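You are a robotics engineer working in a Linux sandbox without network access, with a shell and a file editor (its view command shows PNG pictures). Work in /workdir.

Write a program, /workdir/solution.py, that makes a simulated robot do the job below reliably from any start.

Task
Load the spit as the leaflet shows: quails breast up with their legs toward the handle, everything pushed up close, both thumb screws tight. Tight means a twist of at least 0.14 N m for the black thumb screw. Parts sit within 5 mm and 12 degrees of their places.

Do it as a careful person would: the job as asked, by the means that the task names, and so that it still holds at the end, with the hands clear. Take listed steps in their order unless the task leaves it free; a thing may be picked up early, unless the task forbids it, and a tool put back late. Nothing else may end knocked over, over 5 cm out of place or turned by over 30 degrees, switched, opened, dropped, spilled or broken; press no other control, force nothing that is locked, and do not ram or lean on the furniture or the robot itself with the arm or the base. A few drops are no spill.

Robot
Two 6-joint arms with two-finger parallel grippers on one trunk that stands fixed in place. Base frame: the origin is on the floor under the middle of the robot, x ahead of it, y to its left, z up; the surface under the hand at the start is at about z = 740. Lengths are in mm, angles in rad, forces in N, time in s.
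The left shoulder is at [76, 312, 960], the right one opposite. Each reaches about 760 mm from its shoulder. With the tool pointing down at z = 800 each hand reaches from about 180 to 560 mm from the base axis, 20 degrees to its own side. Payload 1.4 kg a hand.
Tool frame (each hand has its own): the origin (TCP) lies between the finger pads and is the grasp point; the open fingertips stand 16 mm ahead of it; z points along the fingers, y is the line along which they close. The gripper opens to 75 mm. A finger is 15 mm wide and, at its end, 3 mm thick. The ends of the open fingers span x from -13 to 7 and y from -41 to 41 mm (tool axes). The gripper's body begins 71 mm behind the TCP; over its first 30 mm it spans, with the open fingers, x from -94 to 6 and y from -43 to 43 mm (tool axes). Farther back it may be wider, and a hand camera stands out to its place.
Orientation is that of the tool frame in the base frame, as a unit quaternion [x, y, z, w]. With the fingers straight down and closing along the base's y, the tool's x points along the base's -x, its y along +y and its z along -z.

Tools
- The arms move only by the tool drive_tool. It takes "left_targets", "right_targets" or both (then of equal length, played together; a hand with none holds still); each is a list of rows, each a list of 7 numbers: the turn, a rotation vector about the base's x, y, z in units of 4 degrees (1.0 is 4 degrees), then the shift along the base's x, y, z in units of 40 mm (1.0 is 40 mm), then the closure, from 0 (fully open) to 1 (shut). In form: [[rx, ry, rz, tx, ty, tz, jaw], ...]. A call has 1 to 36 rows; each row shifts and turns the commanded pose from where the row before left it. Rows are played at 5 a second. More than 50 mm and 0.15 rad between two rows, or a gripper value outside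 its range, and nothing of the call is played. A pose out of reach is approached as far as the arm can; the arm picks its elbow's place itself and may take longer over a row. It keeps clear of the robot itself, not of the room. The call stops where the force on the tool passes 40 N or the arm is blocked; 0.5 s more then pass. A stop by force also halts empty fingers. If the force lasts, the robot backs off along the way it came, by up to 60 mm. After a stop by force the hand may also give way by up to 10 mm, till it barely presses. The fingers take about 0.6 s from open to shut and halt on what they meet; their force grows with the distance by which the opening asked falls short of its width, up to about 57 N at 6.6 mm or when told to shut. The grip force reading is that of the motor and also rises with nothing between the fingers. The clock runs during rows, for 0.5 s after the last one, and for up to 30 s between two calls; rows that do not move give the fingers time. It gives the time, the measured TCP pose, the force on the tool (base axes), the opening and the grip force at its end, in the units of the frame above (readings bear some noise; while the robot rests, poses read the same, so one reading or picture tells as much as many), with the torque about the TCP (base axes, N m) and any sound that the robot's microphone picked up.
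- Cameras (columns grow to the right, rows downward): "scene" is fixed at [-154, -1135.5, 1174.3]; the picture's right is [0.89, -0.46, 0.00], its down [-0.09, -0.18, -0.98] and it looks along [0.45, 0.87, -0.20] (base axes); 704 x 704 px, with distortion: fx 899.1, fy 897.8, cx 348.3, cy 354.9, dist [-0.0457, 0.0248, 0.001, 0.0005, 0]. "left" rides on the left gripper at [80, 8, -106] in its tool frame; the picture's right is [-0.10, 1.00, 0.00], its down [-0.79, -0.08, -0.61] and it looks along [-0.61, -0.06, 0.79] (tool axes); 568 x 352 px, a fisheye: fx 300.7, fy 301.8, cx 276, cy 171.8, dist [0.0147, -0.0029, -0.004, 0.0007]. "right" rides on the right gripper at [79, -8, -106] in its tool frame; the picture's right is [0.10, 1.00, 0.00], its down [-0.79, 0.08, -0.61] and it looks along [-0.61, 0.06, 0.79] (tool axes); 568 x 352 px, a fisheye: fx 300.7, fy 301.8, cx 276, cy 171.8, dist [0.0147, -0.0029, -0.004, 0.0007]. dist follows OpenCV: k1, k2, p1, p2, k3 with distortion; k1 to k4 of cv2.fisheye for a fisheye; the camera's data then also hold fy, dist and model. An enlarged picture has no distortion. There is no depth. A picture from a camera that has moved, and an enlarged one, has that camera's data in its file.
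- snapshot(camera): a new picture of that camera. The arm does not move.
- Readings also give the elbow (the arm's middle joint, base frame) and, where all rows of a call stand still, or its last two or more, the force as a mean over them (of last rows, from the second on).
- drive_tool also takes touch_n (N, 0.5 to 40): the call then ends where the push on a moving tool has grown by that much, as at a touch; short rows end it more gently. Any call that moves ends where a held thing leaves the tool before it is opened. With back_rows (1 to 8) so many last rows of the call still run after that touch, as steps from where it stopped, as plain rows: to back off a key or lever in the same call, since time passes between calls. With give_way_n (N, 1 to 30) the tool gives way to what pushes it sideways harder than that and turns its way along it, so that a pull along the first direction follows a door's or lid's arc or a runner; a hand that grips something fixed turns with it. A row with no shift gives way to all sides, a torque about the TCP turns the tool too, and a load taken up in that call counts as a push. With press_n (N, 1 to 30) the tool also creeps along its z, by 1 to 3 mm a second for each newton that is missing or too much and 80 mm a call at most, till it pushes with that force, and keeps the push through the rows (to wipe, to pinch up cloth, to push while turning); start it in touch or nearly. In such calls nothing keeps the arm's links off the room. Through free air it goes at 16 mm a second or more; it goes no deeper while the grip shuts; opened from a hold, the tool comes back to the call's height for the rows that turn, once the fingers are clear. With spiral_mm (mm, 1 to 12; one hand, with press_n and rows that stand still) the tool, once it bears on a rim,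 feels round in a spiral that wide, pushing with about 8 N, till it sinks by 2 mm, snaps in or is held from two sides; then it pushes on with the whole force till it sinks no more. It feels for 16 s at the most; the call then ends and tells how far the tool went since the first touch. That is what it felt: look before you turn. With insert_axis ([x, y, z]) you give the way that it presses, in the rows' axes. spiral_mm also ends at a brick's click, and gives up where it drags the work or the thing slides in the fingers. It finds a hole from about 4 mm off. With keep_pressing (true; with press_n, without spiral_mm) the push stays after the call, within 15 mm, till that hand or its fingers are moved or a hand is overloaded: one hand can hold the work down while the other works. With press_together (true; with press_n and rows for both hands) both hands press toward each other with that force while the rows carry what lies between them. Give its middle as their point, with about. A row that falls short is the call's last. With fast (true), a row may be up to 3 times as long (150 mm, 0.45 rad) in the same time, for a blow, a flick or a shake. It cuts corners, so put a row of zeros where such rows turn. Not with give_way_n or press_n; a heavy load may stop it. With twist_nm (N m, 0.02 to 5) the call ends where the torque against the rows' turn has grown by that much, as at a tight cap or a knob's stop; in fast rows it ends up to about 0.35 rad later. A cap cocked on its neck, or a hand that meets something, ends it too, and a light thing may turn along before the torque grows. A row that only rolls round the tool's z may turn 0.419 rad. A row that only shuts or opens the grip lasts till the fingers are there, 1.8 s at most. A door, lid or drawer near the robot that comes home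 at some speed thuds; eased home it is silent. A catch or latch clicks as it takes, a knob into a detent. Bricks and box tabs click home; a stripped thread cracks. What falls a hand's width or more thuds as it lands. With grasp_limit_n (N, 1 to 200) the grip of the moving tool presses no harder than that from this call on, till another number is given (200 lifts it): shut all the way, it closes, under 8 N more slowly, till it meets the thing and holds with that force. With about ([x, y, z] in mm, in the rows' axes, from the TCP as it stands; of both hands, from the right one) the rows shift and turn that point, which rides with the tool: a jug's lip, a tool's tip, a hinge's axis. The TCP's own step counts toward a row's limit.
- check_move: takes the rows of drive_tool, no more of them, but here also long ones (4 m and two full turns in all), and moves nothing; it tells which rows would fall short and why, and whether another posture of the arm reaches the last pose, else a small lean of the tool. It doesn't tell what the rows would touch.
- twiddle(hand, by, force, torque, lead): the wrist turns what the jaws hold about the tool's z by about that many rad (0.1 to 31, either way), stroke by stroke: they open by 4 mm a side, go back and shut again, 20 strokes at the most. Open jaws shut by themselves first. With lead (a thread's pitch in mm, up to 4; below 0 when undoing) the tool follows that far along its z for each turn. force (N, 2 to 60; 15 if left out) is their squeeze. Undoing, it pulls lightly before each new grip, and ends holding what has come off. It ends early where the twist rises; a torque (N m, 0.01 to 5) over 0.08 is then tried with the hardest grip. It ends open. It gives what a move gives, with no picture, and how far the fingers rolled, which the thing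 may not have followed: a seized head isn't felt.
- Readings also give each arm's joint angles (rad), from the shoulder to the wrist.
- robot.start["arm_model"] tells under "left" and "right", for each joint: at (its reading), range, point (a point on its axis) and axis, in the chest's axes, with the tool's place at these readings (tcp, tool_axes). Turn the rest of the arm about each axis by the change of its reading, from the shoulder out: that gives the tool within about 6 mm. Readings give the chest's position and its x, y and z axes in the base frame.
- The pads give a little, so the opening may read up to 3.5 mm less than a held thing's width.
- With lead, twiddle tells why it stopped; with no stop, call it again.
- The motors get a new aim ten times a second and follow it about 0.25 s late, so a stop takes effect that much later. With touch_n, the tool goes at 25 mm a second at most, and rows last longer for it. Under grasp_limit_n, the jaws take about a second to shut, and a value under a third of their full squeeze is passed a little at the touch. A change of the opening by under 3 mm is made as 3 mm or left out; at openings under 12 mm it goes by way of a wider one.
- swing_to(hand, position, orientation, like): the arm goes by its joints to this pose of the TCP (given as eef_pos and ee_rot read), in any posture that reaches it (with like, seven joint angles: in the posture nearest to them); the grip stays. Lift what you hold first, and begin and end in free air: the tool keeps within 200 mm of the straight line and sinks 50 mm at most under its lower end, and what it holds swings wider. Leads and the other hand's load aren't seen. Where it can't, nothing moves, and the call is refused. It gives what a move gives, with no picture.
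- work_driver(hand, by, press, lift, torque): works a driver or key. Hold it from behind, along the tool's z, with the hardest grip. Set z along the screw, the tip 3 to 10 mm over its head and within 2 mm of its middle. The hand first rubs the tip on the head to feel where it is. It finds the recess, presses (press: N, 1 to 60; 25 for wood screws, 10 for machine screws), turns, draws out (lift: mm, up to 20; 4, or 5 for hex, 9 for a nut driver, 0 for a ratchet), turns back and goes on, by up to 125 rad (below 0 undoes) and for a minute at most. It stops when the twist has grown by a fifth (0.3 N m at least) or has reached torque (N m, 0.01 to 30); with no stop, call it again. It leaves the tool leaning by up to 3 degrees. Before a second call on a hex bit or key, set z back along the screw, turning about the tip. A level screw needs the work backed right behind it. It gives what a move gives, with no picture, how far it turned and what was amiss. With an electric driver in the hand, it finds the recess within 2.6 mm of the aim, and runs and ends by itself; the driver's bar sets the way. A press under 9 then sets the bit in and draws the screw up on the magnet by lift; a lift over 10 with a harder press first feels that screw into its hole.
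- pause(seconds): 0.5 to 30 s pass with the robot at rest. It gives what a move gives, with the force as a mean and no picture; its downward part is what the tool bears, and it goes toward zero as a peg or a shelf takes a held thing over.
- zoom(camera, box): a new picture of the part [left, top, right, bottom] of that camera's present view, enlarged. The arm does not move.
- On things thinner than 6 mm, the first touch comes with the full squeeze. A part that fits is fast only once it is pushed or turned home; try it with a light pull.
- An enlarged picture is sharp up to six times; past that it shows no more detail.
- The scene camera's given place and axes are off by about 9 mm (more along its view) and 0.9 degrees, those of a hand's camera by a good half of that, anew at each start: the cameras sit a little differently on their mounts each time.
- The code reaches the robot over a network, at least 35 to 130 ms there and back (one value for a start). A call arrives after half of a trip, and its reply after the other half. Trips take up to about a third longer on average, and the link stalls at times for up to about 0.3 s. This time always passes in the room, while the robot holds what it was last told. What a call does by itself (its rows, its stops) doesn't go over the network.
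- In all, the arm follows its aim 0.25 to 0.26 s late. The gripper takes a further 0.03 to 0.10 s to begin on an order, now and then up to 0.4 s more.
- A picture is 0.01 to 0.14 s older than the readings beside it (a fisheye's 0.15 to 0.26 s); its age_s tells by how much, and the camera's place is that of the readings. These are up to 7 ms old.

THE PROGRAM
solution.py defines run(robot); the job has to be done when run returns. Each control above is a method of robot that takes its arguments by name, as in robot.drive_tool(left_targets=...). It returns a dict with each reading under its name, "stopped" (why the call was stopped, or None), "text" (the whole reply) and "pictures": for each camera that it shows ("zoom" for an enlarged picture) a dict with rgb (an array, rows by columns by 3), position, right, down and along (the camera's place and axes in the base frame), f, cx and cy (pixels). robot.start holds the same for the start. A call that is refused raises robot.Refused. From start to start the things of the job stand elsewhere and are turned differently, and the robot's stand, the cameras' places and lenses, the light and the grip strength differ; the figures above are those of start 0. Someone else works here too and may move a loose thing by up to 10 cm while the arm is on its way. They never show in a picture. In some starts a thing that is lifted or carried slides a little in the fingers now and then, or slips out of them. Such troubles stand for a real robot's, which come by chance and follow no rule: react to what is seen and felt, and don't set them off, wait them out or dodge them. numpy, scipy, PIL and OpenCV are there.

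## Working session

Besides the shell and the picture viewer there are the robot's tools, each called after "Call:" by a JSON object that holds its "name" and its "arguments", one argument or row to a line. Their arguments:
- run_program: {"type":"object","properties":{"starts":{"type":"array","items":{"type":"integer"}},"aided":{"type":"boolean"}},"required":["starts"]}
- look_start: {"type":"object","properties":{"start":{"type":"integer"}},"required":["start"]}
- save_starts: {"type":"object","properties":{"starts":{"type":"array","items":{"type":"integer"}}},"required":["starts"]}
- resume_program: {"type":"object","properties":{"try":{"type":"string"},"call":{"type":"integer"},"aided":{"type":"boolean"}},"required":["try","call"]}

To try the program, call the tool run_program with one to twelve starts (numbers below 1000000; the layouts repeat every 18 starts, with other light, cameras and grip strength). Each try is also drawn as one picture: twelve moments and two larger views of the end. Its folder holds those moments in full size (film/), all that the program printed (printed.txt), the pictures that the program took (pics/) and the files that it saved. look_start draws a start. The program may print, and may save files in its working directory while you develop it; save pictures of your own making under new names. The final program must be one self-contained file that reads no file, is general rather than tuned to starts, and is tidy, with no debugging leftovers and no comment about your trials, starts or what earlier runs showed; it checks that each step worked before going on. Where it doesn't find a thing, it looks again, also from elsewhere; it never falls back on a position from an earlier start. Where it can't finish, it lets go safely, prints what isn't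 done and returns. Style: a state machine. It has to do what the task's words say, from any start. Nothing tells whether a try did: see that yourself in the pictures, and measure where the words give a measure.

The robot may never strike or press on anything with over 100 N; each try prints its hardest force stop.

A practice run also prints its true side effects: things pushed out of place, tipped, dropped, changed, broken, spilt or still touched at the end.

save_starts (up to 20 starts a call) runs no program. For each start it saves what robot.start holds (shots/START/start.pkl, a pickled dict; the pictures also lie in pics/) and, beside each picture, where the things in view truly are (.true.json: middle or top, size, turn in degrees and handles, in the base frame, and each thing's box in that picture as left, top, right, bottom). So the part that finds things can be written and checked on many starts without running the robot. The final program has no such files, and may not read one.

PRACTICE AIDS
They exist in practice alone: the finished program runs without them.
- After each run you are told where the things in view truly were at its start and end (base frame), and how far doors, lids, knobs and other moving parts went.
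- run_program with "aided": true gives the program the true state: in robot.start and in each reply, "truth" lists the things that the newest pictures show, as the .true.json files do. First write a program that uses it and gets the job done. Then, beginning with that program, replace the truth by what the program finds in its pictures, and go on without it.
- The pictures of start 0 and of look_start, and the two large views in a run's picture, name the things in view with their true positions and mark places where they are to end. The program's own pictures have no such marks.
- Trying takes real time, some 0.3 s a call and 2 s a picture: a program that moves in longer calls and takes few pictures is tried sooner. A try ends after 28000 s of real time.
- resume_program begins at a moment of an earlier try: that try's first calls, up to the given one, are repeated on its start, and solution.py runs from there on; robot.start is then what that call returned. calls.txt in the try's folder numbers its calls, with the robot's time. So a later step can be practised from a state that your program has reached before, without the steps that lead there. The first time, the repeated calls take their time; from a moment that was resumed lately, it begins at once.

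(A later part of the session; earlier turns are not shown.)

```bash
cd /workdir && cat src/g_parts.py | head -240; cat S; ls runs | tail -30
```

```text
# ---------------------------------------------------------------------------
# The parts and the ways to hold them
# ---------------------------------------------------------------------------
Grip = collections.namedtuple("Grip", "T width cost spare give", defaults=(18.0, 0.0))
Grip.__doc__ = """T: the tool's pose in the part's frame; spare: how much wider than the part the fingers open;
give: how much narrower the part gets as the fingers turn it square to them."""
Hold = collections.namedtuple("Hold", "middle axis round width cost")
Hold.__doc__ = """A place to grip: the fingers close along the axis, or across it where the place is round."""
Kind = collections.namedtuple("Kind", "shape rests half squeeze sure alike holds mounts")
Kind.__doc__ = """rests: its poses on a table, the usual one first; half: half its length on the rod; sure: the share
of its edges that tells it is there; alike: turns that leave it the same; mounts: grips for putting it on the spit."""
UNTURNED, HALF_TURN = np.eye(4), pose(turn(np.pi * EZ))
QUARTER_ROLLS = [pose(turn(k * np.pi / 2 * EX)) for k in range(4)]
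SCREW_REACH, BOSS_TOP, APPROACH = 34.0, 21.0, 30.0


def grip(closing, approach, depth, width, cost=0.0, through=(0, 0, 0)):
    """The fingertips end depth mm past the point through."""
    R = axes_from(closing, approach)
    return Grip(pose(R, through + (depth - 16) * R[:, 2]), width, cost)


def corner_grips(width, tines=True):
    """The fingers close along the rod, above it and on the robot's side of it, clear of the rod and the tines."""
    found = []
    for tilt in (0.3, 0.42, 0.54, 0.66, 0.76, 0.9, 1.05):
        approach = np.array([0, np.sin(tilt), -np.cos(tilt)])
        depth = max(5.2 * (np.sin(tilt) + np.cos(tilt)) + 0.5, tines * (10.5 * np.sin(tilt) + 2.3))
        found.append(grip(-EX, approach, -depth, width, abs(tilt - 0.5), 2 * np.cross(-EX, approach)))
    return found


def side_grips(width, depth, rolls, through, spare=18.0):
    """The fingers close across the rod; way -1 has the camera on the stand's side."""
    return [grip(turn(roll * EX) @ EY * -way, turn(roll * EX) @ turn(lean * EY) @ -EZ, depth, width,
                 min(roll, 0.8) + abs(lean) + 0.1 * way, through)._replace(spare=spare)
            for way in (1, -1) for roll in rolls for lean in (0.0, 0.3, -0.3, 0.6)]


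def fingertips(name):
    """Shut fingers that push on the back of a part with their tips."""
    options = []
    for option in corner_grips(0, name != "bearing"):
        T = backed(shifted(option.T, (kind_of(name).half + 3.2) * EX), -9 if name == "handle" else 0)
        options.append(option._replace(T=turned(T, -0.22 * T[:3, 0], apply(T, (0, 0, 16))), spare=0))
    return options


def knob_grip(tilt):
    """In the screw's frame: the fingers hold the knob and lean by tilt from the screw's axis."""
    return grip(-EY, np.cos(tilt) * EX - np.sin(tilt) * EZ, 5, 24.5, 0.5 * tilt)


def standing(knob, azimuth):
    """Pose of an upright screw whose knob grips point toward the azimuth."""
    back = -np.array([np.cos(azimuth), np.sin(azimuth), 0.0])
    return pose(np.c_[-EZ, np.cross(back, -EZ), back], knob)


def fork_holds(length, tine_places):
    """Across a fork's block, along it at its middle or at a corner, and on a tine."""
    return ([Hold((0, 0, 0), EY, False, 28, 0), Hold((0, 0, 0), EX, False, length, 0.2)] +
            [Hold((0, y, z), EX, False, length, 0.6) for y in (-9, 9) for z in (-7.5, 7.5)] +
            [Hold((x, y, 0), EX, True, 3, 2.5) for x in tine_places for y in (-10.5, 10.5)])


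def resting(height, vector=(0, 0, 0)):
    return pose(turn(vector), height * EZ)


@functools.cache
def kind_of(name):
    middle, flips, square_turn = (0, 0, 0), (UNTURNED, HALF_TURN), np.pi / 2
    if name == "bearing":
        return Kind(BEARING, [resting(15), resting(15, np.pi / 4 * EX), resting(12, square_turn * EY)], 12, 30, 0.45,
                    [a @ b for a in QUARTER_ROLLS for b in flips],
                    [Hold(middle, EX, False, 24, 0), Hold(middle, EX, True, 30, 0.3)], corner_grips(24, False))
    if name == "end fork":
        return Kind(END_FORK, [resting(11), resting(14, square_turn * EX), resting(14, -square_turn * EX),
                               resting(11, -square_turn * EY), resting(21, np.pi * EX),
                               pose(turn(0.42 * EY) @ turn(np.pi * EX), 22 * EZ)],
                    11, 40, 0.45, [UNTURNED],
                    fork_holds(22, (26, 36)) + [Hold((0, 0, 17), EZ, True, 14, 1.0), Hold((21, 0, 0), EY, False, 24, 1.2)],
                    corner_grips(22))
    if name == "double fork":
        return Kind(DOUBLE_FORK, [resting(11), resting(14, square_turn * EX)], 7, 40, 0.45,
                    [a @ b for a in QUARTER_ROLLS[::2] for b in flips],
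                    fork_holds(14, (-32, -22, 22, 32)) + [Hold((x, 0, 0), EY, False, 24, 1.2) for x in (-19, 19)] +
                    [Hold(middle, EZ, False, 22, 0.1)],
                    corner_grips(14))
    if name == "handle":
        return Kind(HANDLE, [resting(13.3), resting(13.3, np.pi / 4 * EX)], 50, 50, 0.35, QUARTER_ROLLS,
                    [Hold((x, 0, 0), EX, True, 27, abs(x) / 35) for x in (0, -20, 20, -38, 38)],
                    side_grips(27, 7, (0.0, np.pi / 4, square_turn), (8, 0, 0)))
    if name == "quail":
        sides = [resting(height, pitch * EY) @ rolled(way * roll) for way in (1, -1)
                 for height, roll, pitch in ((28, 1.08, 0), (29, 1.85, -0.17), (31, 2.55, 0))]
        return Kind(QUAIL, [resting(21.5), *sides, resting(31, np.pi * EX)], 47, 16, 0.38, [UNTURNED],
                    [Hold((-6, 0, 1), EY, False, 54, 0), Hold((-6, 0, 5), EX, True, 54, 1.0)],
                    side_grips(56, 13, (0.0, 0.2, 0.35), (-4, 0, 4)) + side_grips(56, 7, (0.42,), (-4, 0, 5), 14) +
                    side_grips(56, 13, (0.55, 0.7, 0.85), (4, 0, 4)))
    return Kind(SCREW, [resting(12.3), resting(13.8, 0.35 * EY), resting(34, square_turn * EY),
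                        resting(7, -square_turn * EY)], 0, 14, 0.45, [pose(turn(k * np.pi / 6 * EX)) for k in range(12)],
                [Hold(middle, EX, True, 24.5, 0), Hold(middle, EX, False, 14, 0.8), Hold((18, 0, 0), EX, True, 11, 0.8)],
                [knob_grip(tilt) for tilt in (0.3, 0.55, 0.8, 0.95, 1.1)])


def present_rest(name, T):
    """The rest, turned as the part is, into which it comes when it is let go at T."""
    kind = kind_of(name)
    return max((rest @ alike for rest in kind.rests for alike in kind.alike), key=lambda rest: rest[2, :3] @ T[2, :3])


def next_rests(thing):
    """How a part is to be laid: in its usual way or, if it lies upside down, first on its side."""
    rests = kind_of(thing.name).rests
    if thing.name in ("quail", "end fork") and thing.T[2, 2] < -0.5:
        return [rest for rest in rests if abs(rest[2, 1]) > 0.85]
    return [present_rest(thing.name, thing.T)] if thing.name == "handle" else rests[:2 if thing.name == "bearing" else 1]


def is_toppled(thing):
    return all(thing.T[2, :3] @ (rest @ alike)[2, :3] < 0.9
               for rest in next_rests(thing) for alike in kind_of(thing.name).alike)


def view_size(thing):
    return 45 + (thing.shape.high - thing.shape.low).max()


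def locate(name, guesses, shifts, views, spread):
    """The pose of a part near one of the guesses, and the share of its edges that were found."""
    best_of, spans = (5, (5, 5, 4, 4, 3, 3, 2.5, 2.5, 2, 2, 1.5, 1.2)) if name == "quail" else (3, (3, 2.5, 1.8, 1.2, 0.8))
    return search(kind_of(name).shape, guesses, shifts, views, spread, best_of, spans=spans,
                  view_slack=0.9 if len(views) > 1 else 0.05)


def locate_across(thing, view, reach):
    """Locates a part in one view, up to reach mm across the line of sight from where it is thought to be."""
    sight = unit(thing.place - view.eye)
    level = unit(np.cross(sight, EZ))
    shifts = grid([reach, reach, 0], 0.8) @ [level, np.cross(level, sight), sight]
    rolls, spread = ((0,), (0.01, 0.02, 0.02)) if thing.name == "screw" else ((0, -0.05, 0.05), (0.05, 0.01, 0.04))
    return locate(thing.name, swung(thing.T, thing.T[:3, 0], rolls), shifts, [view], spread + (2, 2, 2))


def tint_of(colours):
    """Brightness, red against green and green against blue."""
    return np.log(colours + 25.0) @ np.array([[1 / 3, 1, 0], [1 / 3, -1, 1], [1 / 3, 0, -1]])


def is_black(T, views):
    """Whether the views show black, against the table, where a screw at T would have its knob."""
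    tints = []
    for view in views:
        whole = tint_of(view.rgb[::8, ::8].reshape(-1, 3))
        hue = np.abs(whole[:, 1:]).max(1)
        plain = whole[hue <= max(0.2, np.percentile(hue, 20))]
        knob = tint_of(sample(view.rgb, view.project(apply(T, grid([4, 6, 6])))))
        tints.append(np.median(knob, 0) - np.median(plain[plain[:, 0] >= np.median(plain[:, 0])], 0))
    return (np.abs(np.median(tints, 0) - (-1.3, 0, 0)) < (0.75, 0.1, 0.12)).all()


def locate_lying(name, guesses, shifts, views, toppled):
    """Locates a part on the table, which may stray only a little from level."""
    roll = {"screw": 0.01, "bearing": 0.2, "handle": 0.2}.get(name, 0.2 if toppled else 0.03)
    T, found = locate(name, guesses, shifts, views, (roll, 0.1 if toppled or name == "screw" else 0.03, 0.1, 5, 5, 5))
    return T, found * (name != "screw" or is_black(T, views))


def fit_at_spot(name, spot, views, toppled):
    """Share of edges found and pose of the best fit of a part near a spot; if toppled, it may lie any way up."""
    kind, fits = kind_of(name), []
    shifts = grid([18, 18, 12]) + 4 * EZ if name == "screw" else grid([18 if name == "bearing" else 30] * 2 + [10])
    for rests, upset in ((kind.rests[:1], False), (kind.rests[1:] * toppled, True)):
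        if rests and not any(found > kind.sure + 0.2 for _, found in fits):
            guesses = [pose(turn(yaw * EZ), spot) @ rest for rest in rests for yaw in np.arange(24) * np.pi / 12]
            fits.append(locate_lying(name, guesses, shifts, views, upset))
            fits.append(locate_lying(name, swung(fits[-1][0], EZ, np.arange(-3, 4) * 0.05), grid([8, 8, 4]), views, upset))
    return max(fits, key=lambda result: result[1])[::-1]


def wrong_way_round(T, views):
    """Whether a handle at T would have its steel end where the views show wood."""
    redder = 0.0
    for view in views:
        facing = 13 * unit(apply(inverse(T), view.eye) * [0, 1, 1])
        pixels = view.project(apply(T, facing + np.outer([-45, -42, -39, 37, 40, 43], EX)))
        redness = np.log(sample(view.rgb, pixels) + 25.0) @ [1, 0, -1]
        redder += (np.median(redness[:3]) - np.median(redness[3:])) * view.shows(pixels).all()
    return redder > 0.1


def socket_fits(T, views):
    """For each view into a handle's square socket: how well it fits as at T, and rolled by an eighth of a turn."""
    mouth = apply(T, -50 * EX)
    return [[search(SOCKET, [T @ rolled(roll)], grid([0, 2, 2], 0.5) @ T[:3, :3].T, [view], (0.04, 0.01, 0.01, 1, 1, 1),
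                    spans=(1.2, 0.8, 0.6), view_slack=0.05)[1] for roll in (0, np.pi / 4)]
            for view in views if unit(mouth - view.eye) @ T[:3, 0] > 0.28 and view.shows(view.project(mouth[None]))[0]]


def settled(name, T):
    """The pose in which a part comes to rest on the table when it is let go at T."""
    rest = present_rest(name, T)
    R = T[:3, :3] @ rest[:3, :3].T
    return pose(turn(np.arctan2(R[1, 0] - R[0, 1], R[0, 0] + R[1, 1]) * EZ), np.r_[T[:2, 3], TABLE]) @ rest


def can_roll(thing):
    return thing.name in ("bearing", "handle") and abs(thing.T[2, 0]) < 0.5


def dragged(thing, shift):
    """The pose of a part after its top is drawn along by a shift. A part that rolls goes half as far."""
    across = unit(np.cross(EZ, thing.T[:3, 0])) if can_roll(thing) else np.zeros(3)
    rolling = across * (across @ shift) / 2
    T = shifted(turned(thing.T, np.cross(EZ, rolling) / 14, thing.place), shift - rolling)
    return settled(thing.name, T) if can_roll(thing) else T


def swung(T, axis, angles, about=None):
    return [turned(T, angle * axis, T[:3, 3] if about is None else about) for angle in angles]


def rolled(angle):
    return pose(turn(angle * EX))


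def backed(T, distance):
    return shifted(T, -distance * T[:3, 2])
#!/bin/bash
awk -v a=$3 -v b=$4 '$1>=a && $1<=b' /workdir/runs/$1_start$2/log.txt | grep -v "fit_at_spot\|take_stock\|CHECK\|best_mount\|fit_on_rod\|rod_error\|wrong way${6:+\|$6}" | sed "s/\['_run_module_as_main', '_run_code', '<module>', //; s/; the commanded pose is now the measured one//" | cut -c1-${5:-160}
049_start4
049_start7
049_start8
050_start20
050_start22
050_start23
050_start24
050_start26
050_start28
050_start29
050_start30
050_start31
050_start34
050_start35
050_start45
051_start26
052_start28
053_start28
054_start19
054_start21
054_start25
054_start32
054_start33
054_start36
054_start41
054_start42
054_start48
054_start49
054_start53
054_start63
```

```bash
cd /workdir && cat src/i_hands.py; cat exp9.py; cat mock.py
```

```text
# ---------------------------------------------------------------------------
# Handling parts
# ---------------------------------------------------------------------------
class Hands:
    """Taking, checking and putting down parts. upset: the kinds of part that may lie any way up."""

    def __init__(self, robot):
        self.arms = left, right = Arm(robot, "left", 1), Arm(robot, "right", -1)
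        left.partner, right.partner = right, left
        self.world = World()
        self.upset = {"screw"}

    def use(self, arm, opening=None):
        """Gets the other arm out of the way and sets the fingers, at a place where they have room for it."""
        if norm(arm.partner.q - PARKED) > 0.2:
            self.world.beside(arm).travel(arm.partner, PARKED)
        if opening is not None and abs(opening - arm.opening) > 1:
            if any(self.world.arm_gap(arm, arm.q, 2.0, width) < 2 for width in np.linspace(arm.width, opening, 4)[1:]):
                self.world.travel(arm, READY)
            arm.set_fingers(opening, grasp_limit_n=20)

    def nearest_arm(self, point):
        return self.arms[0 if point[1] > 0 else 1]

    def go(self, arm, tool):
        q = arm.reach(tool, 0.04)
        if q is None:
            raise Trouble("the %s arm does not reach where it has to go" % arm.name)
        self.world.travel(arm, q)

    def close_views(self, point, size, count, target=(), arm=None, wishes=None):
        """Enlarged views of a point from several sides."""
        arm, views = arm or self.nearest_arm(point), []
        self.use(arm, FULL_OPENING)
        for wish in wishes or [None] * count:
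            lines = [unit(point - view.eye) for view in views]
            self.world.travel(arm, self.world.viewpoint(arm, point, target, lines, wish=wish))
            views.append(arm.zoom(point, size))
        return views

    def views_of(self, thing, count):
        views = self.close_views(thing.place, view_size(thing), count, [thing])
        return self.world.screen(views, thing.place, view_size(thing) / 2, [thing])

    def observe(self, thing, count=2):
        """Measures a part that lies on the table."""
        name, views, toppled = thing.name, self.views_of(thing, count), is_toppled(thing)
        T, found = locate_lying(name, swung(thing.T, EZ, (0, -0.12, 0.12, -0.25, 0.25)), grid([12, 12, 6]), views, toppled)
        if found < kind_of(name).sure + 0.1:
            found, T = max((found, T), fit_at_spot(name, np.r_[thing.place[:2], TABLE], views, True),
                           key=lambda result: result[0])
        if name == "quail" or (name == "handle" and wrong_way_round(T, views)):
            other = locate_lying(name, swung(T @ HALF_TURN, EZ, (0, -0.12, 0.12)), grid([16, 16, 4]), views, toppled)
            T, found = other if name == "handle" or other[1] > found + 0.06 else (T, found)
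        if found < kind_of(name).sure:
            raise Missing("the %s is not where it was" % name)
        error = T[2, 3] - settled(name, T)[2, 3]
        sight = np.mean([unit(T[:3, 3] - view.eye) for view in views], 0)  # A false height comes of a false distance.
        thing.put(shifted(T, 0.6 * error * sight / max(-sight[2], 0.5) * (abs(error) < 8 and name not in ("quail", "screw"))))
        if name == "handle":
            self.check_socket(thing, views)

    def check_socket(self, handle, views):
        """A handle's eight sides do not tell how its square socket lies; a look into its end does."""
        fits = socket_fits(handle.T, views)
        if np.max(fits, initial=0) < 0.45:
            with contextlib.suppress(Trouble):
                wish = unit(handle.T[:3, 0] - 0.7 * EZ)
                fits += socket_fits(handle.T, self.close_views(apply(handle.T, -50 * EX), 70, 1, [handle], wishes=[wish]))
        if sum(other - same for same, other in fits) > 0.12:
            handle.put(handle.T @ rolled(np.pi / 4))

    def last_look(self, arm, thing):
        """The pose of a part as seen by the hand that is about to touch it, if that hand can see it."""
        view, = self.world.screen([arm.zoom(thing.place, view_size(thing))], thing.place, 50, [thing])
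        whole, _ = thing.shape.outline(apply(inverse(thing.T), view.eye))
        if len(edges_in_view(thing.shape, thing.T, view)[0]) < 0.2 * len(whole):
            return thing.T
        sight = unit(thing.place - view.eye)
        level = unit(np.cross(sight, EZ))
        other = np.cross(level, sight) * [2.2, 2.2, 1]  # The part's height is known better than its place.
        shifts = grid([7, 7, 0], 1.0) @ [level, other / (other @ np.cross(level, sight)), sight]
        T, found = locate(thing.name, swung(thing.T, EZ, (0, -0.08, 0.08)), shifts, [view], (0.03, 0.03, 0.05, 1.5, 1.5, 1.2))
        if found < 0.85 * kind_of(thing.name).sure:
            self.world.bad_poses.append(backed(arm.tool, -APPROACH))
            raise Missing("the %s is not where it was" % thing.name)
        return T

    def take(self, arm, thing, option, look=True):
        """Shuts the fingers on a part, after a last look at it from close by."""
        self.use(arm, min(option.width + option.spare, FULL_OPENING))
        self.go(arm, backed(thing.T @ option.T, APPROACH))
        T = self.last_look(arm, thing) if look else thing.T
        goal = T @ option.T
        arm.glide(backed(goal, 12))
        arm.settle(backed(goal, 12), 1.8, 2, [goal[:3, 2]])
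        arm.glide(goal, 5)
        if arm.settle(goal, 1.2, 3) > 3 and arm.settle(goal, 2.0, 3) > 4:
            raise self.world.failure(goal, "the fingers do not get round the %s" % thing.name)
        grasp, slack = inverse(T) @ arm.tool, 10.5 if thing.name == "quail" else 2.5
        arm.set_fingers(0, grasp_limit_n=kind_of(thing.name).squeeze)
        if not -slack - option.give < arm.width - option.width < slack:
            raise self.world.failure(goal, "the fingers did not get hold of the %s" % thing.name)
        arm.held, arm.grasp, arm.held_width, arm.taken_at = thing, grasp, arm.width, None

    def lift(self, arm, thing, option):
        """Takes a part and raises it, or draws it out where there is no room above."""
        self.take(arm, thing, option)
        back = -APPROACH * arm.tool[:3, 2]

        def room(shift):
            pieces = [piece for share in (0.5, 1) for piece in hand_at(shifted(arm.tool, share * shift), arm.width)]
            return self.world.gap(pieces + [Thing("", thing.shape, shifted(arm.held_pose, shift))], (thing,), 4.0)

        arm.taken_at = arm.tool, max((24 * EZ, 14 * EZ + back / 2, back), key=room)
        arm.withdraw(arm.taken_at[1])

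    def drag(self, arm, thing, tool, shift):
        """Draws a part along the table under the tips of the shut fingers."""
        tips, push = apply(tool, 16 * EZ), np.r_[0, 0, 0, -3 * EZ]
        self.use(arm, 0)
        self.go(arm, shifted(tool, 6 * EZ))
        above = shifted(tool, apply(self.last_look(arm, thing) @ inverse(thing.T), tips) - tips + 6 * EZ)
        if arm.settle(above, 1.5, 4) > 5:
            raise self.world.failure(tool, "the fingers do not get over the %s" % thing.name)
        if arm.slide(above, -EZ, 14.5, 2.0, 5) > 13:
            raise self.world.failure(tool, "the fingers do not touch the %s" % thing.name)
        start = arm.tool
        arm.follow([arm.q], load=push)
        arm.glide(shifted(start, shift), 8, load=push)
        thing.put(dragged(thing, difference(arm.tool, start)[3:] * [1, 1, 0]))
        arm.follow([arm.q], load=np.zeros(6))
        arm.withdraw(10 * EZ)

    def view_of_hold(self, arm, centre=(0, 0, 0)):
        """An enlarged view of the held part, round a point in its frame."""
        thing, place = arm.held, apply(arm.held_pose, centre)
        return self.world.screen([arm.zoom(place, view_size(thing) + 25)], place, 50, [thing, *self.world.named("rod")])[0]

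    def check_hold(self, arm, centre=(0, 0, 0)):
        """Measures how the held part sits in the fingers; returns the view."""
        view, name = self.view_of_hold(arm, centre), arm.held.name
        tool, soft, sure = arm.tool, name == "quail", kind_of(name).sure
        tips, spread = apply(tool, (0, 0, 8)), (0.05, 0.06, 0.08, 3, 3, 3) if soft else (0.05, 0.05, 0.05, 1.5, 1.5, 1.5)

        def slipped(slides, pitches, yaws, shifts):
            guesses = [shifted(T, slide * tool[:3, 2]) for pitched in swung(arm.held_pose, tool[:3, 1], pitches, tips)
                       for T in swung(pitched, tool[:3, 2], yaws, tips) for slide in slides]
            return locate(name, guesses, shifts @ tool[:3, :3].T, [view], spread)

        if soft:
            little = (0, 5), (0,), (0, -0.1, 0.1, -0.2, 0.2), grid([5, 6, 0], 1.0)
            much = (2, 10, 18), (0, -0.15, 0.15, -0.3, 0.3), (0, -0.15, 0.15), grid([12, 5, 0], 1.5)
        else:
            little, much = ((0,), (0,), (0,), grid([2, 0, 2], 1.0)), ((0,), np.arange(-4, 5) * 0.1, (0,), grid([9, 3, 6], 1.5))
        T, found = slipped(*little)
        if found < sure + 0.11:
            wider = slipped(*much)
            T, found = wider if wider[1] > found + 0.07 else (T, found)
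        if found < (1.1 if soft else 0.6) * sure:
            raise Trouble("the %s does not sit in the fingers as it should" % name)
        nearer = 0.03 * soft * (view.eye - T[:3, 3])  # From close by a quail looks a little smaller than its model.
        arm.grasp = inverse(shifted(T, nearer)) @ tool
        return view

    def let_go(self, arm, spare):
        """Opens the fingers, at first only so far that the part settles between them, and draws the hand back."""
        thing, width = arm.held, arm.width
        arm.relax()
        thing.put(arm.held_pose)
        arm.held = None
        if spare > 10:
            arm.set_fingers(width + 4.5)
        arm.set_fingers(min(width + spare, FULL_OPENING))
        arm.withdraw(-35 * arm.tool[:3, 2])

    def put_down(self, arm, tool, way_out=22 * EZ, doubt=0.0):
        """Brings the hand to about a pose, against way_out, until its load touches the table; then lets go."""
        thing, out = arm.held, unit(way_out)
        tool = shifted(tool, max(TABLE - 3 - apply(tool @ inverse(arm.grasp), thing.shape.corners)[:, 2].min(), 0) * EZ)
        self.go(arm, shifted(tool, way_out))
        start = shifted(tool, (7 + doubt) * out)
        arm.glide(start)
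        arm.settle(start, 2.0, 1)
        arm.slide(start, -out, 9 + doubt, 1.0, 5)
        self.let_go(arm, 10)
        thing.put(settled(thing.name, thing.T))

STOP_AT=None; MAX_TROUBLES=12; SHORT=[]; LIMIT=7000
def shorten():
    global LEAFLET_STEPS
    log('SHORT'); del LEAFLET_STEPS[2:7]
    LEAFLET_STEPS[2]=LEAFLET_STEPS[2]._replace(entry=0)
    def push(self):
        if len(self.loaded)==2: return 'inspect'
        self.push_home(self.part,self.step,self.flip,min(5*self.count("push the part home",6),25)); return 'inspect'
    def inspect(self,old=Job.inspect):
        if len(self.loaded)<2: return old(self)
        self.measure_on_rod(self.loaded[2:]+[self.part]); self.loaded.append(self.part); return 'fetch'
    Job.push,Job.inspect=push,inspect
def run(robot):
    spy(); robot,saved=restore(robot)
    job,state=saved or (Job(robot),'survey')
    if not saved: job.short=any(norm(np.subtract(robot.start['left_eef_pos'],p))<.3 for p in SHORT)
    if job.short: shorten()
    troubles=0; T0=time.time()
    try:
      while state and state!=STOP_AT:
        t0=time.time(); log('STATE',state,job.step.name if job.step else 'screw')
        state=job.enter(state); troubles+=state=='recover'
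        if state not in('find_parts','finish',None): checkpoint(robot,'%s (%.0fs)'%(state,time.time()-t0),(job,state))
        if troubles>MAX_TROUBLES or time.time()-T0>LIMIT: print('cut off'); break
    except Exception: print(traceback.format_exc()[-500:]); log(traceback.format_exc())
    finally: log('SPENT %.0f'%(time.time()-T0),time.process_time(),dict(SPENT)); print('loaded',len(job.loaded),'screws',len(job.screws))
from layouts import *
import lib,traceback
G=lib.__dict__
G['FRICTION']*=0; G['SAG']*=0; G['BACKLASH']*=0; G['GIVE']*=0
start=pickle.load(open('shots/0/start.pkl','rb'))
class R:
    Refused=type('Refused',(Exception,),{})
    def __init__(s): s.start=start; s.calls=0; s.rows=0; s.pics=0
JOB=[None]; VERB=os.environ.get('V')
def out(*a):
    if VERB: print(*a,flush=True)
def callers(): return [f.name for f in traceback.extract_stack()]
def drive(rows_of,**o):
    for arm,rows in rows_of.items():
        arm.robot.calls+=(len(rows)+35)//36; arm.robot.rows+=len(rows)
        was=arm.motors; arm.motors=arm.aim-arm.strain; arm.stopped=None
        arm.width=max(arm.opening,arm.held.hw if arm.held else 0)
        if arm.opening==0 and not arm.held:
            f=sys._getframe()
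            while f:
                if f.f_code.co_name in('take','turn_knob') and 'use' not in callers():
                    arm.width=f.f_locals['option'].width-1
                    if 'thing' in f.f_locals: f.f_locals['thing'].hw=arm.width
                f=f.f_back
        if 'twist_nm' in o:
            arm.turns=getattr(arm,'turns',0)+sum(abs(r[2]) for r in rows)*deg(4)
            if arm.turns>37: arm.stopped='torque grew'; arm.motors=was
G['drive']=drive
def aims(s,path,load=None): return list(path)
Arm.aims_along=aims; Arm.learn_lag=lambda s,b:0; Arm.rest=lambda s:0
def zoom(s,p=None,size=0):
    s.robot.pics+=1; v=View(s.wide_picture,s.tool@s.mount); return v
Arm.zoom=Arm.snapshot=zoom
G['locate']=lambda name,guesses,*a:(guesses[0],.9)
Loader.rod_error=lambda *a:np.zeros(3)
G['socket_fits']=lambda *a:[[1,0]]; G['is_black']=lambda *a:True
slide=Arm.slide
def slide2(arm,start,d,dist,limit,*a,**k):
    who=sys._getframe(1); j=JOB[0]
    if who.f_code.co_name in('push_home','spike','carry','stab'):
        s=who.f_locals['s'] if who.f_code.co_name=='push_home' else j.station(start@inverse(arm.grasp)); dist=min(dist,s-j.step.seat)
    if who.f_code.co_name=='put_down': dist=7
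    if who.f_code.co_name=='drag': dist=6
    if who.f_code.co_name=='insert': dist=3.05+LEAD_IN
    return slide(arm,start,d,dist,limit,*a,**k)
Arm.slide=slide2
def sm(j,arm,fork):
    top=apply(fork.T,BOSS_TOP*EZ); m=top-apply(arm.held_pose,SCREW_REACH*EX)
    if m[2]<-8:
        L=[top-(a.tool@a.mount)[:3,3] for a in (arm,arm.partner)]
        print('   watch',arm.name,top,*['az %.0f el %.0f d %.0f;'%(57.3*np.arctan2(l[1],l[0]),-57.3*np.arcsin(unit(l)[2]),norm(l)) for l in L],'gap %.0f'%min(p.gap(o,200.) for p in hand_at(arm.tool,24) for o in hand_at(arm.partner.tool,75)))
    return m
Screwer.seen_miss=sm
sp=Loader.spike
def sp2(j,arm,step,o):
    print('   spike',arm.name,'look %.2f'%-unit((arm.grasp@arm.mount)[:3,3])[0],'z',arm.grasp[:3,2]*57.3); return sp(j,arm,step,o)
Loader.spike=sp2
ms=Screwer.measure_screw
def ms2(j,s,f):
    r=ms(j,s,f)
    for a in j.arms: a.turns=0
    return r
Screwer.measure_screw=ms2
route=World.route; STAT=[]
def route2(w,arm,goal,*a):
    t0=time.time(); p=route(w,arm,goal,*a); dt=time.time()-t0
    ends=min(w.arm_gap(arm,arm.q),w.arm_gap(arm,goal)); g=min(w.arm_gap(arm,q) for q in p[::2]+[goal]); STAT.append((dt,len(p)))
    if g<min(ends,6)-2.5 or dt>4 or len(p)>80: print('   route gap %.1f ends %.1f rows %d %.1fs'%(g,ends,len(p),dt),callers()[-6:-2])
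    return p
World.route=route2
tr=Job.transfer
def tr2(j,t,m):
    a=t.place[:2].copy(); t0=time.time(); tr(j,t,m); print('   transfer',t.name,a,'->',t.place[:2],sys._getframe(1).f_code.co_name,'%.0fs'%(time.time()-t0),flush=True)
Job.transfer=tr2
dr=Hands.drag
def dr2(j,*a): print('   DRAG'); dr(j,*a)
Hands.drag=dr2
lf=Hands.lift
def lf2(j,arm,t,o):
    c=grip_cost(j.world,arm,t.T,o,(t,))
    if c>2.8: print('   lift cost %.1f'%c,t.name,arm.name,sys._getframe(1).f_code.co_name)
    lf(j,arm,t,o)
Hands.lift=lf2
bs=Screwer.best_swing
def bs2(j,*a):
    r=bs(j,*a); print('   swing',r[0].name,'tilt %.2f'%(2*r[1].cost),'%.2f'%(r[2]-r[3])); return r
Screwer.best_swing=bs2
def mock(s):
    j0=layout(s); rb=R(); job=JOB[0]=Job(rb); job.world,job.rod,job.length=j0.world,j0.rod,448.
    for a in job.arms: a.in_step=True; a.motors=a.aim=SURVEY_JOINTS[-1].copy(); a.command=forward(a.aim,a.side)
    state='clear'; T0=time.time(); seq=[]; STAT.clear()
    print('== layout',s,job.rod.place,flush=True)
    while state and state not in('recover','give_up'):
        out(state,job.step.name if job.step else 'screw'); seq.append(state)
        try: state=job.enter(state)
        except Exception: traceback.print_exc(limit=-4); break
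    print('   end',state,len(job.loaded),len(job.screws),'changes',seq.count('change_hands'),'calls',rb.calls,'rows',rb.rows,'pics',rb.pics,'cpu %.0f'%(time.time()-T0),'routes %d %.0fs'%(len(STAT),sum(x[0] for x in STAT)),flush=True)
    return job
if __name__=='__main__':
    for s in map(int,sys.argv[1:]): mock(s)
```

```bash
cd /workdir && grep -n "STATE\|Trouble\|drag\|transfer" runs/054_start53/log.txt | cut -c1-200 | head -70; cat runs/054_start53/printed.txt | head -30; cat layouts.py; cat exp_common.py
```

```text
1:   0 STATE survey bearing
2:  91 STATE find_parts bearing
34: 161 STATE gauge bearing
39: 181 STATE clear bearing
45: 204   dragged end fork left [590.8 -5.1 781.8] x[-0.0 57.3 -0.0] z[53.2 0.0 -21.3] [-90.0 -0.2 0.0] [511.8 -3.6 751.9]
48: 213 STATE clear bearing
54: 230   settle miss 4.0 r[0.5 0.1 0.2] d[3.3 0.7 2.0] drag
56: 241   dragged handle right [625.5 -148.7 784.7] x[-51.2 0.0 -25.8] z[25.2 12.1 -50.0] [-2.4 -34.9 0.0] [630.5 -173.3 753.3]
62: 253 STATE clear bearing
68: 270   settle miss 4.2 r[0.9 0.5 0.3] d[1.8 0.1 3.4] drag
70: 280   dragged handle right [628.4 -155.0 786.1] x[-51.2 0.0 -25.8] z[25.2 12.1 -50.0] [-6.2 -89.8 0.0] [638.8 -235.8 753.3]
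74: 288 TROUBLE Missing the handle is not where it was ['_run_module_as_main', '_run_code', '<module>', 'clear', 'transfer', 'observe']
80: 298 STATE clear bearing
86: 315   settle miss 2.7 r[0.5 1.1 0.4] d[-1.3 -0.2 -1.3] drag
88: 325   dragged handle right [632.8 -161.5 785.9] x[-48.7 0.0 -30.2] z[27.6 23.2 -44.6] [-6.2 -89.8 0.0] [644.7 -239.0 753.3]
96: 336 STATE clear bearing
101: 345   transfer right c4.2 [-45.4 18.6 2.1] x[53.5 16.4 -12.5] z[14.9 -54.7 -8.3] to [400.0 -60.0 754.1] x[-57.3 0.0 0.0] z[0.0 47.8 31.7] 0.6s
103: 356 TROUBLE Trouble the fingers did not get hold of the handle ['clear', 'transfer', 'lift', 'take', 'failure']
105: 356 STATE recover bearing
111: 374 STATE clear bearing
118: 401   dragged handle right [637.6 -185.2 782.4] x[-50.0 0.0 -28.0] z[28.0 0.0 -50.0] [-12.8 32.6 0.0] [631.3 -160.1 753.3]
124: 412 STATE clear bearing
131: 437   dragged handle right [631.6 -161.8 782.1] x[-50.0 0.0 -28.0] z[28.0 0.0 -50.0] [-4.1 -59.9 0.0] [643.3 -206.7 753.3]
137: 449 STATE clear bearing
144: 473   dragged handle right [629.3 -219.9 773.7] x[-52.0 23.6 -4.2] z[23.7 49.3 -17.0] [-20.2 -8.8 0.0] [619.3 -211.4 753.3]
149: 482 STATE clear bearing
153: 488   transfer right c3.4 [-40.5 -3.8 13.4] x[57.3 -0.6 2.0] z[2.1 15.4 -55.1] to [400.0 -60.0 754.1] x[-57.3 0.0 0.0] z[-0.0 -31.7 47.8] 0.1s
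155: 499 TROUBLE Trouble the fingers did not get hold of the handle ['clear', 'transfer', 'lift', 'take', 'failure']
157: 499 STATE recover bearing
164: 516 STATE clear bearing
166: 524   transfer left c3.1 [-6.8 2.5 12.2] x[-45.4 -0.0 -34.9] z[34.1 -12.8 -44.3] to [400.0 -60.0 751.0] x[57.3 0.0 0.0] z[0.0 0.0 57.3] 0.1s
173: 553 STATE clear bearing
175: 553 STATE fetch bearing
178: 562   transfer left c1.2 [-0.2 -4.0 6.1] x[0.0 54.6 17.4] z[3.6 17.3 -54.5] to [505.0 -60.0 755.0] x[28.7 49.6 0.0] z[-35.1 20.3 40.5] 0.2s
191: 601 STATE mount bearing
197: 616 STATE advance bearing
201: 622 STATE push bearing
205: 638 STATE inspect bearing
211: 647 STATE recover bearing
229: 672 STATE inspect bearing
235: 679 STATE push bearing
239: 697 STATE inspect bearing
245: 705 STATE clear end fork
247: 705 STATE fetch end fork
255: 727 STATE mount end fork
261: 739 STATE advance end fork
265: 745 STATE push end fork
269: 762 STATE inspect end fork
277: 770 STATE clear quail
279: 770 STATE fetch quail
287: 788 STATE mount quail
293: 801 STATE advance quail
303: 816 STATE inspect quail
309: 824 STATE change_hands quail
317: 837 STATE advance quail
326: 851 STATE inspect quail
334: 859 STATE change_hands quail
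342: 871 STATE advance quail
353: 896 STATE inspect quail
361: 904 STATE clear double fork
363: 904 STATE fetch double fork
370: 926 STATE mount double fork
376: 940 STATE advance double fork
380: 945 STATE change_hands double fork
384: 951 STATE advance double fork
389: 961 STATE push double fork
393: 974 STATE inspect double fork
401: 982 STATE clear quail
403: 982 STATE fetch quail
411:1000 STATE mount quail
Trouble in state clear: the fingers did not get hold of the handle
Trouble in state clear: the fingers did not get hold of the handle
Trouble in state inspect: the bearing is not seen on the rod
Trouble in state advance: a straight move leaves the reach of the right arm
Trouble in state fetch: the fingers did not get hold of the handle
Trouble in state fetch: the fingers did not get hold of the handle
Trouble in state fetch: the fingers did not get hold of the handle
Trouble in state fetch: the fingers did not get hold of the handle
Trouble in state fetch: the fingers did not get hold of the handle
Trouble in state fetch: the fingers did not get hold of the handle
Trouble in state clear: the fingers did not get hold of the handle
Trouble in state fetch: the fingers did not get hold of the handle
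Trouble in state fetch: the fingers did not get hold of the handle
cut off
loaded 8 screws 0
from dev import *
import json,glob
class A:
    def __init__(s,name,side): s.name=name; s.side=side; s.base=np.eye(4); s.offsets=np.zeros(6); s.held=None; s.width=75; s.shift=np.zeros(3)
    shift_at=Arm.shift_at; reach=Arm.reach; tool_at=Arm.tool_at
def truth_of(s):
    seen={}
    return pickle.load(open(f'/workdir/surveys/seen.pkl','rb'))[s]
def job0(s): return pickle.load(open('/workdir/surveys/furniture.pkl','rb'))[s]['collar']
def layout(s,off=(0,0,0)):
    job=Loader.__new__(Loader); job.arms=[A('left',1),A('right',-1)]; W=job.world=World(); job.loaded=[]; job.length=451.
    T=truth_of(s); tr=lambda n:[t for t in T if n in t['name']]
    def add(name,shape,t,yaw=0,loc=(0,0,0)):
        th=Thing(name,shape,flat(np.array(t['centre'])+off,deg(t['yaw']+yaw))@pose(None,loc)); W.things.append(th); return th
    add('bearing',BEARING,tr('bearing')[0])
    for t in tr('end fork'): add('end fork',END_FORK,t,0,(-17.5,0,-5))
    for t in tr('double'): add('double fork',DOUBLE_FORK,t)
    for t in tr('raw quail'): add('quail',QUAIL,t,0,(0,0,-5.5))
    for t in tr('handle'): add('handle',HANDLE,t)
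    for t in tr('black'):
        J=load_state(f'/workdir/surveys/job{s}.pkl'); P=np.array(t['centre'])-job0(s)+J.rod.place; m=min(J.world.named('screw'),key=lambda k:norm(k.place-P))
        R=m.T[:3,:3] if norm(m.place-P)<50 else turn(np.pi/2*EY); W.things.append(Thing('screw',SCREW,pose(R,t['centre'])@pose(None,(-13.5,0,0))))
    qs=tr('raw quail'); add('tray',TRAY,tr('tray')[0] if tr('tray') else dict(centre=np.mean([q['centre'] for q in qs],0)-[0,0,24],yaw=np.mean([q['yaw'] for q in qs])-1)); h=add('holder',HOLDER,tr('holder')[0])
    F=pickle.load(open('/workdir/surveys/furniture.pkl','rb'))[s]; c=F['collar']+[0,0,1]; W.things.append(Thing('leaflet',LEAFLET,F['leaflet'])); W.border=F['border']
    S=flat(np.array(c)+off,deg(-90)); job.rod=Thing('rod',ROD,S); W.things+=[Thing('stand',STAND,S),job.rod]
    return job

import pickle,time,os,sys,glob,traceback
np.set_printoptions(precision=1,suppress=True,linewidth=220,formatter={'float_kind':lambda x:'%.1f'%x})
def flat(p,yaw): return pose(turn([0,0,yaw]),p)
def show(T): return '%s x%s z%s'%(T[:3,3],np.round(T[:3,0]*57.3,1),np.round(T[:3,2]*57.3,1))
def dif(A,B):
    d=difference(A,B); return 'r%s d%s'%(d[:3]*57.3,d[3:])
def overlay(v,items=()):
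    im=v.rgb[...,::-1].copy()
    for shape,T in items:
        for a in edges_in_view(shape,T,v)[1]: cv2.circle(im,tuple(int(x) for x in a*8),8,(0,0,255),-1,cv2.LINE_AA,3)
    return im
def pic(name,v,items=()): cv2.imwrite(name+'.png',overlay(v,items))
def montage(ims,n=3,size=400,name='m.png'):
    m=[cv2.resize(cv2.imread(i) if isinstance(i,str) else i if isinstance(i,np.ndarray) else i.rgb[...,::-1],(size,size)) for i in ims]; m+=[m[0]*0]*(-len(m)%n)
    cv2.imwrite(name,np.vstack([np.hstack(m[i:i+n]) for i in range(0,len(m),n)]))
SPENT=collections.defaultdict(lambda:np.zeros(3)); LOG=[]; ROBOT=[None]
def log(*a):
    r=ROBOT[0]
    with open('log.txt','a') as f: print('%4d'%(r.calls if r else 0),*a,file=f)
class Proxy:
    def __init__(s,r,calls=0): s.r=r; s.calls=calls; s.start=r.start; s.Refused=r.Refused; s.last=s.read=r.start; s.truth=r.start.get('truth',[]); ROBOT[0]=s
    def __getattr__(s,n):
        f=getattr(s.r,n)
        def g(**k):
            s.calls+=1; t0=time.time(); before=s.last.get('time',0); s.last=f(**k); SPENT[n]+=np.array([1,time.time()-t0,s.last.get('time',before)-before])
            if 'left_width' in s.last: s.read=s.last
            if s.last.get('truth'): s.truth=s.last['truth']
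            odd={a:b for a,b in s.last.items() if (a=='stopped' and b) or 'reach' in a or 'sound' in a or 'hear' in a}
            if odd: log('!!',n,str(odd)[:250])
            return s.last
        return g
def save(path,obj):
    class P(pickle.Pickler):
        def persistent_id(s,o):
            if isinstance(o,Proxy): return 'robot'
            if isinstance(o,type) and globals().get(o.__name__) is o: return o.__name__
            if isinstance(o,Shape):
                for k,v in globals().items():
                    if v is o: return k
    with open(path,'wb') as f: P(f,2).dump(obj)
def load_state(path,robot=None):
    class U(pickle.Unpickler):
        def persistent_load(s,p): return robot if p=='robot' else globals()[p]
    return U(open(path,'rb')).load()
def key_of(r): return '%.1f_%d'%(r['time'],round(sum(r['left_joint angles'])*1e3+sum(r['right_joint angles'])*1e3))
def checkpoint(robot,name,state):
    r=robot.last if 'left_joint angles' in robot.last else robot.pause(seconds=.5)
    save('/workdir/state/%s.pkl'%key_of(r),(robot.calls,state)); log('CHECK',name,'call',robot.calls,'t',r['time'])
def restore(robot):
    p=Proxy(robot)
    if robot.start['time']<1: return p,None
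    path='/workdir/state/%s.pkl'%key_of(robot.start)
    if not os.path.exists(path):
        path=min(glob.glob('/workdir/state/*.pkl'),key=lambda f:abs(float(os.path.basename(f).split('_')[0])-robot.start['time'])+.1*abs(int(f[:-4].split('_')[1])-int(key_of(robot.start).split('_')[1]))); print('nearest',path,key_of(robot.start))
    p.calls,state=load_state(path,p); return p,state
TRUE_NAME={'bearing':'bearing','end fork':'end fork','double fork':'double','quail':'raw quail','handle':'handle','screw':'black'}
EEF={0:(248.3,483.6),1:(290.1,418.7),2:(265.7,457.6),3:(290.6,410.6),4:(247.5,479.0),5:(289.2,425.9),6:(303.5,134.8),7:(273.7,456.1),8:(298.5,155.8),9:(308.0,303.0),10:(272.8,440.9),11:(282.5,424.5),12:(270.3,446.4),13:(259.7,461.7),14:(293.0,410.8),15:(295.4,159.8),16:(275.2,447.1),17:(279.7,427.4)}
def which_start(robot): return next((k for k,p in EEF.items() if norm(np.subtract(robot.start['left_eef_pos'][:2],p))<.3),-1)
def true_of(name,P):
    c=[t for t in ROBOT[0].truth if TRUE_NAME.get(name,name) in t['name']]
    return min(c,key=lambda t:norm(np.array(t['centre'])-P)) if c else None
def true_near(name,P):
    c=[t for t in ROBOT[0].truth if TRUE_NAME.get(name,name) in t['name']] if ROBOT[0] else []
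    if not c: return ''
    t=min(c,key=lambda t:norm(np.array(t['centre'])-P)); return 'TRUE %s y%d t%d'%([int(x) for x in t['centre']],t['yaw'],t['tilt'])
def spy():
    G=globals()
    def wrap(owner,name,after):
        f=owner[name] if isinstance(owner,dict) else getattr(owner,name)
        def g(*a,**k):
            t0=time.time(); r=f(*a,**k); after(r,time.time()-t0,*a,**k); return r
        owner.__setitem__(name,g) if isinstance(owner,dict) else setattr(owner,name,g)
    def located(r,dt,name,guesses,shifts,views,spread):
        T,f=r; who=sys._getframe(2).f_code.co_name
        if who in('locate_lying','slipped','locate_across'): who=sys._getframe(3).f_code.co_name
        if who not in('fit_at_spot','take_stock') or (len(guesses)<9 and f>.35 and len(views)<4): log(' ',who,name,'%.2f'%f,T[:3,3],'y%.1f'%np.degrees(np.arctan2(T[1,0],T[0,0])),dif(inverse(guesses[len(guesses)//2*(who=='fit_at_spot')])@T,np.eye(4)),true_near(name,T[:3,3]))
        if len(views)>3: return
        if who in('<genexpr>','seen_miss'): who='miss%d%s'%(views[0].call%10,name[0])
        thin=[copy.copy(v) for v in views]
        for v in thin: v.rgb=None; v.blind=np.packbits(v.blind)
        if hasattr(views[0],'call') and (who!='fit_at_spot' or len(guesses)<9): save('f%04d_%s_%s.pkl'%(ROBOT[0].calls,who,name[:2]),dict(name=name,guesses=guesses,shifts=shifts.astype(np.float32),views=thin,spread=spread,T=T,f=f,truth=true_near(name,T[:3,3])))
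        if who=='fit_at_spot' and (len(guesses)>9 or f<.4): return
        cv2.imwrite('f%04d_%s.jpg'%(ROBOT[0].calls,who),np.hstack([cv2.resize(overlay(v,[(kind_of(name).shape,T)]),(400,400)) for v in views[:3]]))
    wrap(G,'locate',located)
    def searched(r,dt,shape,guesses,shifts,views,*a,**k):
        if shape in(COLLAR,ROD_END):
            log('  gauge fit %.2f'%r[1]); cv2.imwrite('f%04d_gauge.jpg'%ROBOT[0].calls,np.hstack([cv2.resize(overlay(v,[(shape,r[0])]),(400,400)) for v in views[:3]]))
    wrap(G,'search',searched)
    wrap(G,'wrong_way_round',lambda r,dt,*a:log('  wrong way',r))
    wrap(G,'socket_fits',lambda r,dt,*a:log('  socket',np.array(r).ravel()*100))
    wrap(G,'is_black',lambda r,dt,T,vs:log('  not black',T[:3,3],true_near('screw',T[:3,3])) if not r and len(vs)<4 else 0)
    wrap(Arm,'_view',lambda v,dt,*a:setattr(v,'call',ROBOT[0].calls))
    wrap(Arm,'slide',lambda r,dt,arm,start,d,dist,limit,*a,**k:log('  slide',arm.name,'%.1f/%.1f'%(r,dist),dif(arm.tool,shifted(start,r*d)),arm.width))
    wrap(Arm,'settle',lambda r,dt,arm,goal,tol=1,*a,**k:log('  settle miss %.1f'%r,dif(arm.tool,goal),sys._getframe(2).f_code.co_name) if r>1.5*tol else 0)
    wrap(Loader,'rod_error',lambda r,dt,*a:log('  rod_error',r))
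    wrap(Loader,'sight',lambda r,dt,j,arm:log('  sight',show(j.on_rod(arm.held_pose)),'roll %.0f'%(57.3*j.roll(arm.held_pose))))
    wrap(Loader,'best_reach',lambda r,dt,j,thing,o,s,goal,*a:log('  best_reach',r[0].name,show(r[1].T),'from %.0f to %.0f goal %.0f'%(s,r[2],goal),'%.1fs'%dt))
    wrap(G,'plan_transfer',lambda r,dt,*a:log('  transfer',r[0].arm.name,'c%.1f'%r[0].cost,show(r[0].grip.T),'to',show(r[1]),'%.1fs'%dt))
    wrap(Hands,'take',lambda r,dt,j,arm,thing,o,**k:log('  took',arm.name,thing.name,arm.width,show(o.T)))
    wrap(G,'best_mount',lambda r,dt,*a:log('  best_mount %.1f'%r[0],a[1].name,a[1].place) if sys._getframe(2).f_code.co_name in('fetch','clear') else 0)
    wrap(Finder,'identify',lambda r,dt,j,spot,names,vs:log('  identify',len(vs),spot[:2],len(names),'%.2f'%r[0],r[1].name,show(r[1].T),true_near(r[1].name,r[1].place)) if r[0]>.4 or len(vs)==3 else 0)
    wrap(Finder,'measure_rod',lambda r,dt,j:log('  rod',show(j.rod.T),j.length))
    wrap(Loader,'measure_on_rod',lambda r,dt,j,ts,*a:[log('  on rod',t.name,show(j.on_rod(t.T)),'roll %.0f'%(57.3*j.roll(t.T)),true_near(t.name,t.place)) for t in ts])
    wrap(Screwer,'measure_screw',lambda r,dt,j,t,f:log('  sunk %.1f'%r,show(t.T),show(f.T),true_near('screw',t.place)))
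    wrap(Screwer,'best_swing',lambda r,dt,*a:log('  swing',r[0].name,show(r[1].T),r[2:],'%.1fs'%dt))
    wrap(Screwer,'best_azimuth',lambda r,dt,*a:log('  azimuth',r) if sys._getframe(2).f_code.co_name=='hover' else 0)
    wrap(Screwer,'seen_miss',lambda r,dt,j,arm,f:log('  MISS',r,'tip',apply(arm.held_pose,SCREW_REACH*EX),'lines',*[unit(f.place+21*EZ-(a.tool@a.mount)[:3,3])*57.3 for a in (arm,arm.partner)],arm.width,true_near('screw',arm.held_pose[:3,3])))
    wrap(Hands,'drag',lambda r,dt,j,arm,t,tool,sh:log('  dragged',t.name,arm.name,show(tool),sh,t.place))
    follow=Arm.follow
    def followed(arm,path,*a,**k):
        b=arm.tool; before=arm.motors; follow(arm,path,*a,**k)
        with open('lag.txt','a') as f: print(ROBOT[0].calls,arm.side,int(k.get('load') is not None or bool(a) or bool(arm.stopped)),int(arm.held is not None),len(path),*('%.4f'%x for x in np.r_[before,arm.motors,arm.aim,arm.way,path[-1],arm.q,arm.strain]),sys._getframe(1).f_code.co_name,sys._getframe(2).f_code.co_name,file=f)
        if 'twist_nm' in k: log('  stroke',dif(arm.tool,b),np.array(ROBOT[0].read[arm.name+'_torque'])*100,arm.width,arm.stopped)
    Arm.follow=followed
    let_go=Hands.let_go
    def letting(j,arm,spare):
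        t=arm.held; up=t.name=='quail' and j.rod and j.on_spit(arm.held_pose)
        log('  let_go',t.name,show(j.on_rod(arm.held_pose)))
        if up and ROBOT[0].truth: ROBOT[0].snapshot(camera=arm.name); log('    before',true_near(t.name,arm.held_pose[:3,3]),'rod',j.rod.place,j.slot(j.station(arm.held_pose))[:3,3])
        let_go(j,arm,spare)
        if up and ROBOT[0].truth: ROBOT[0].snapshot(camera=arm.name); log('    after',true_near(t.name,t.place))
    Hands.let_go=letting
    trouble=Trouble.__init__
    def troubled(e,*a):
        trouble(e,*a); log('TROUBLE',type(e).__name__,*a,[f.name for f in traceback.extract_stack()[-9:-1] if f.name not in('g','enter','run')])
    Trouble.__init__=troubled
View.__setstate__=lambda s,d:s.__dict__.update({k:v for k,v in d.items() if k not in('_slopes','maps')})
```

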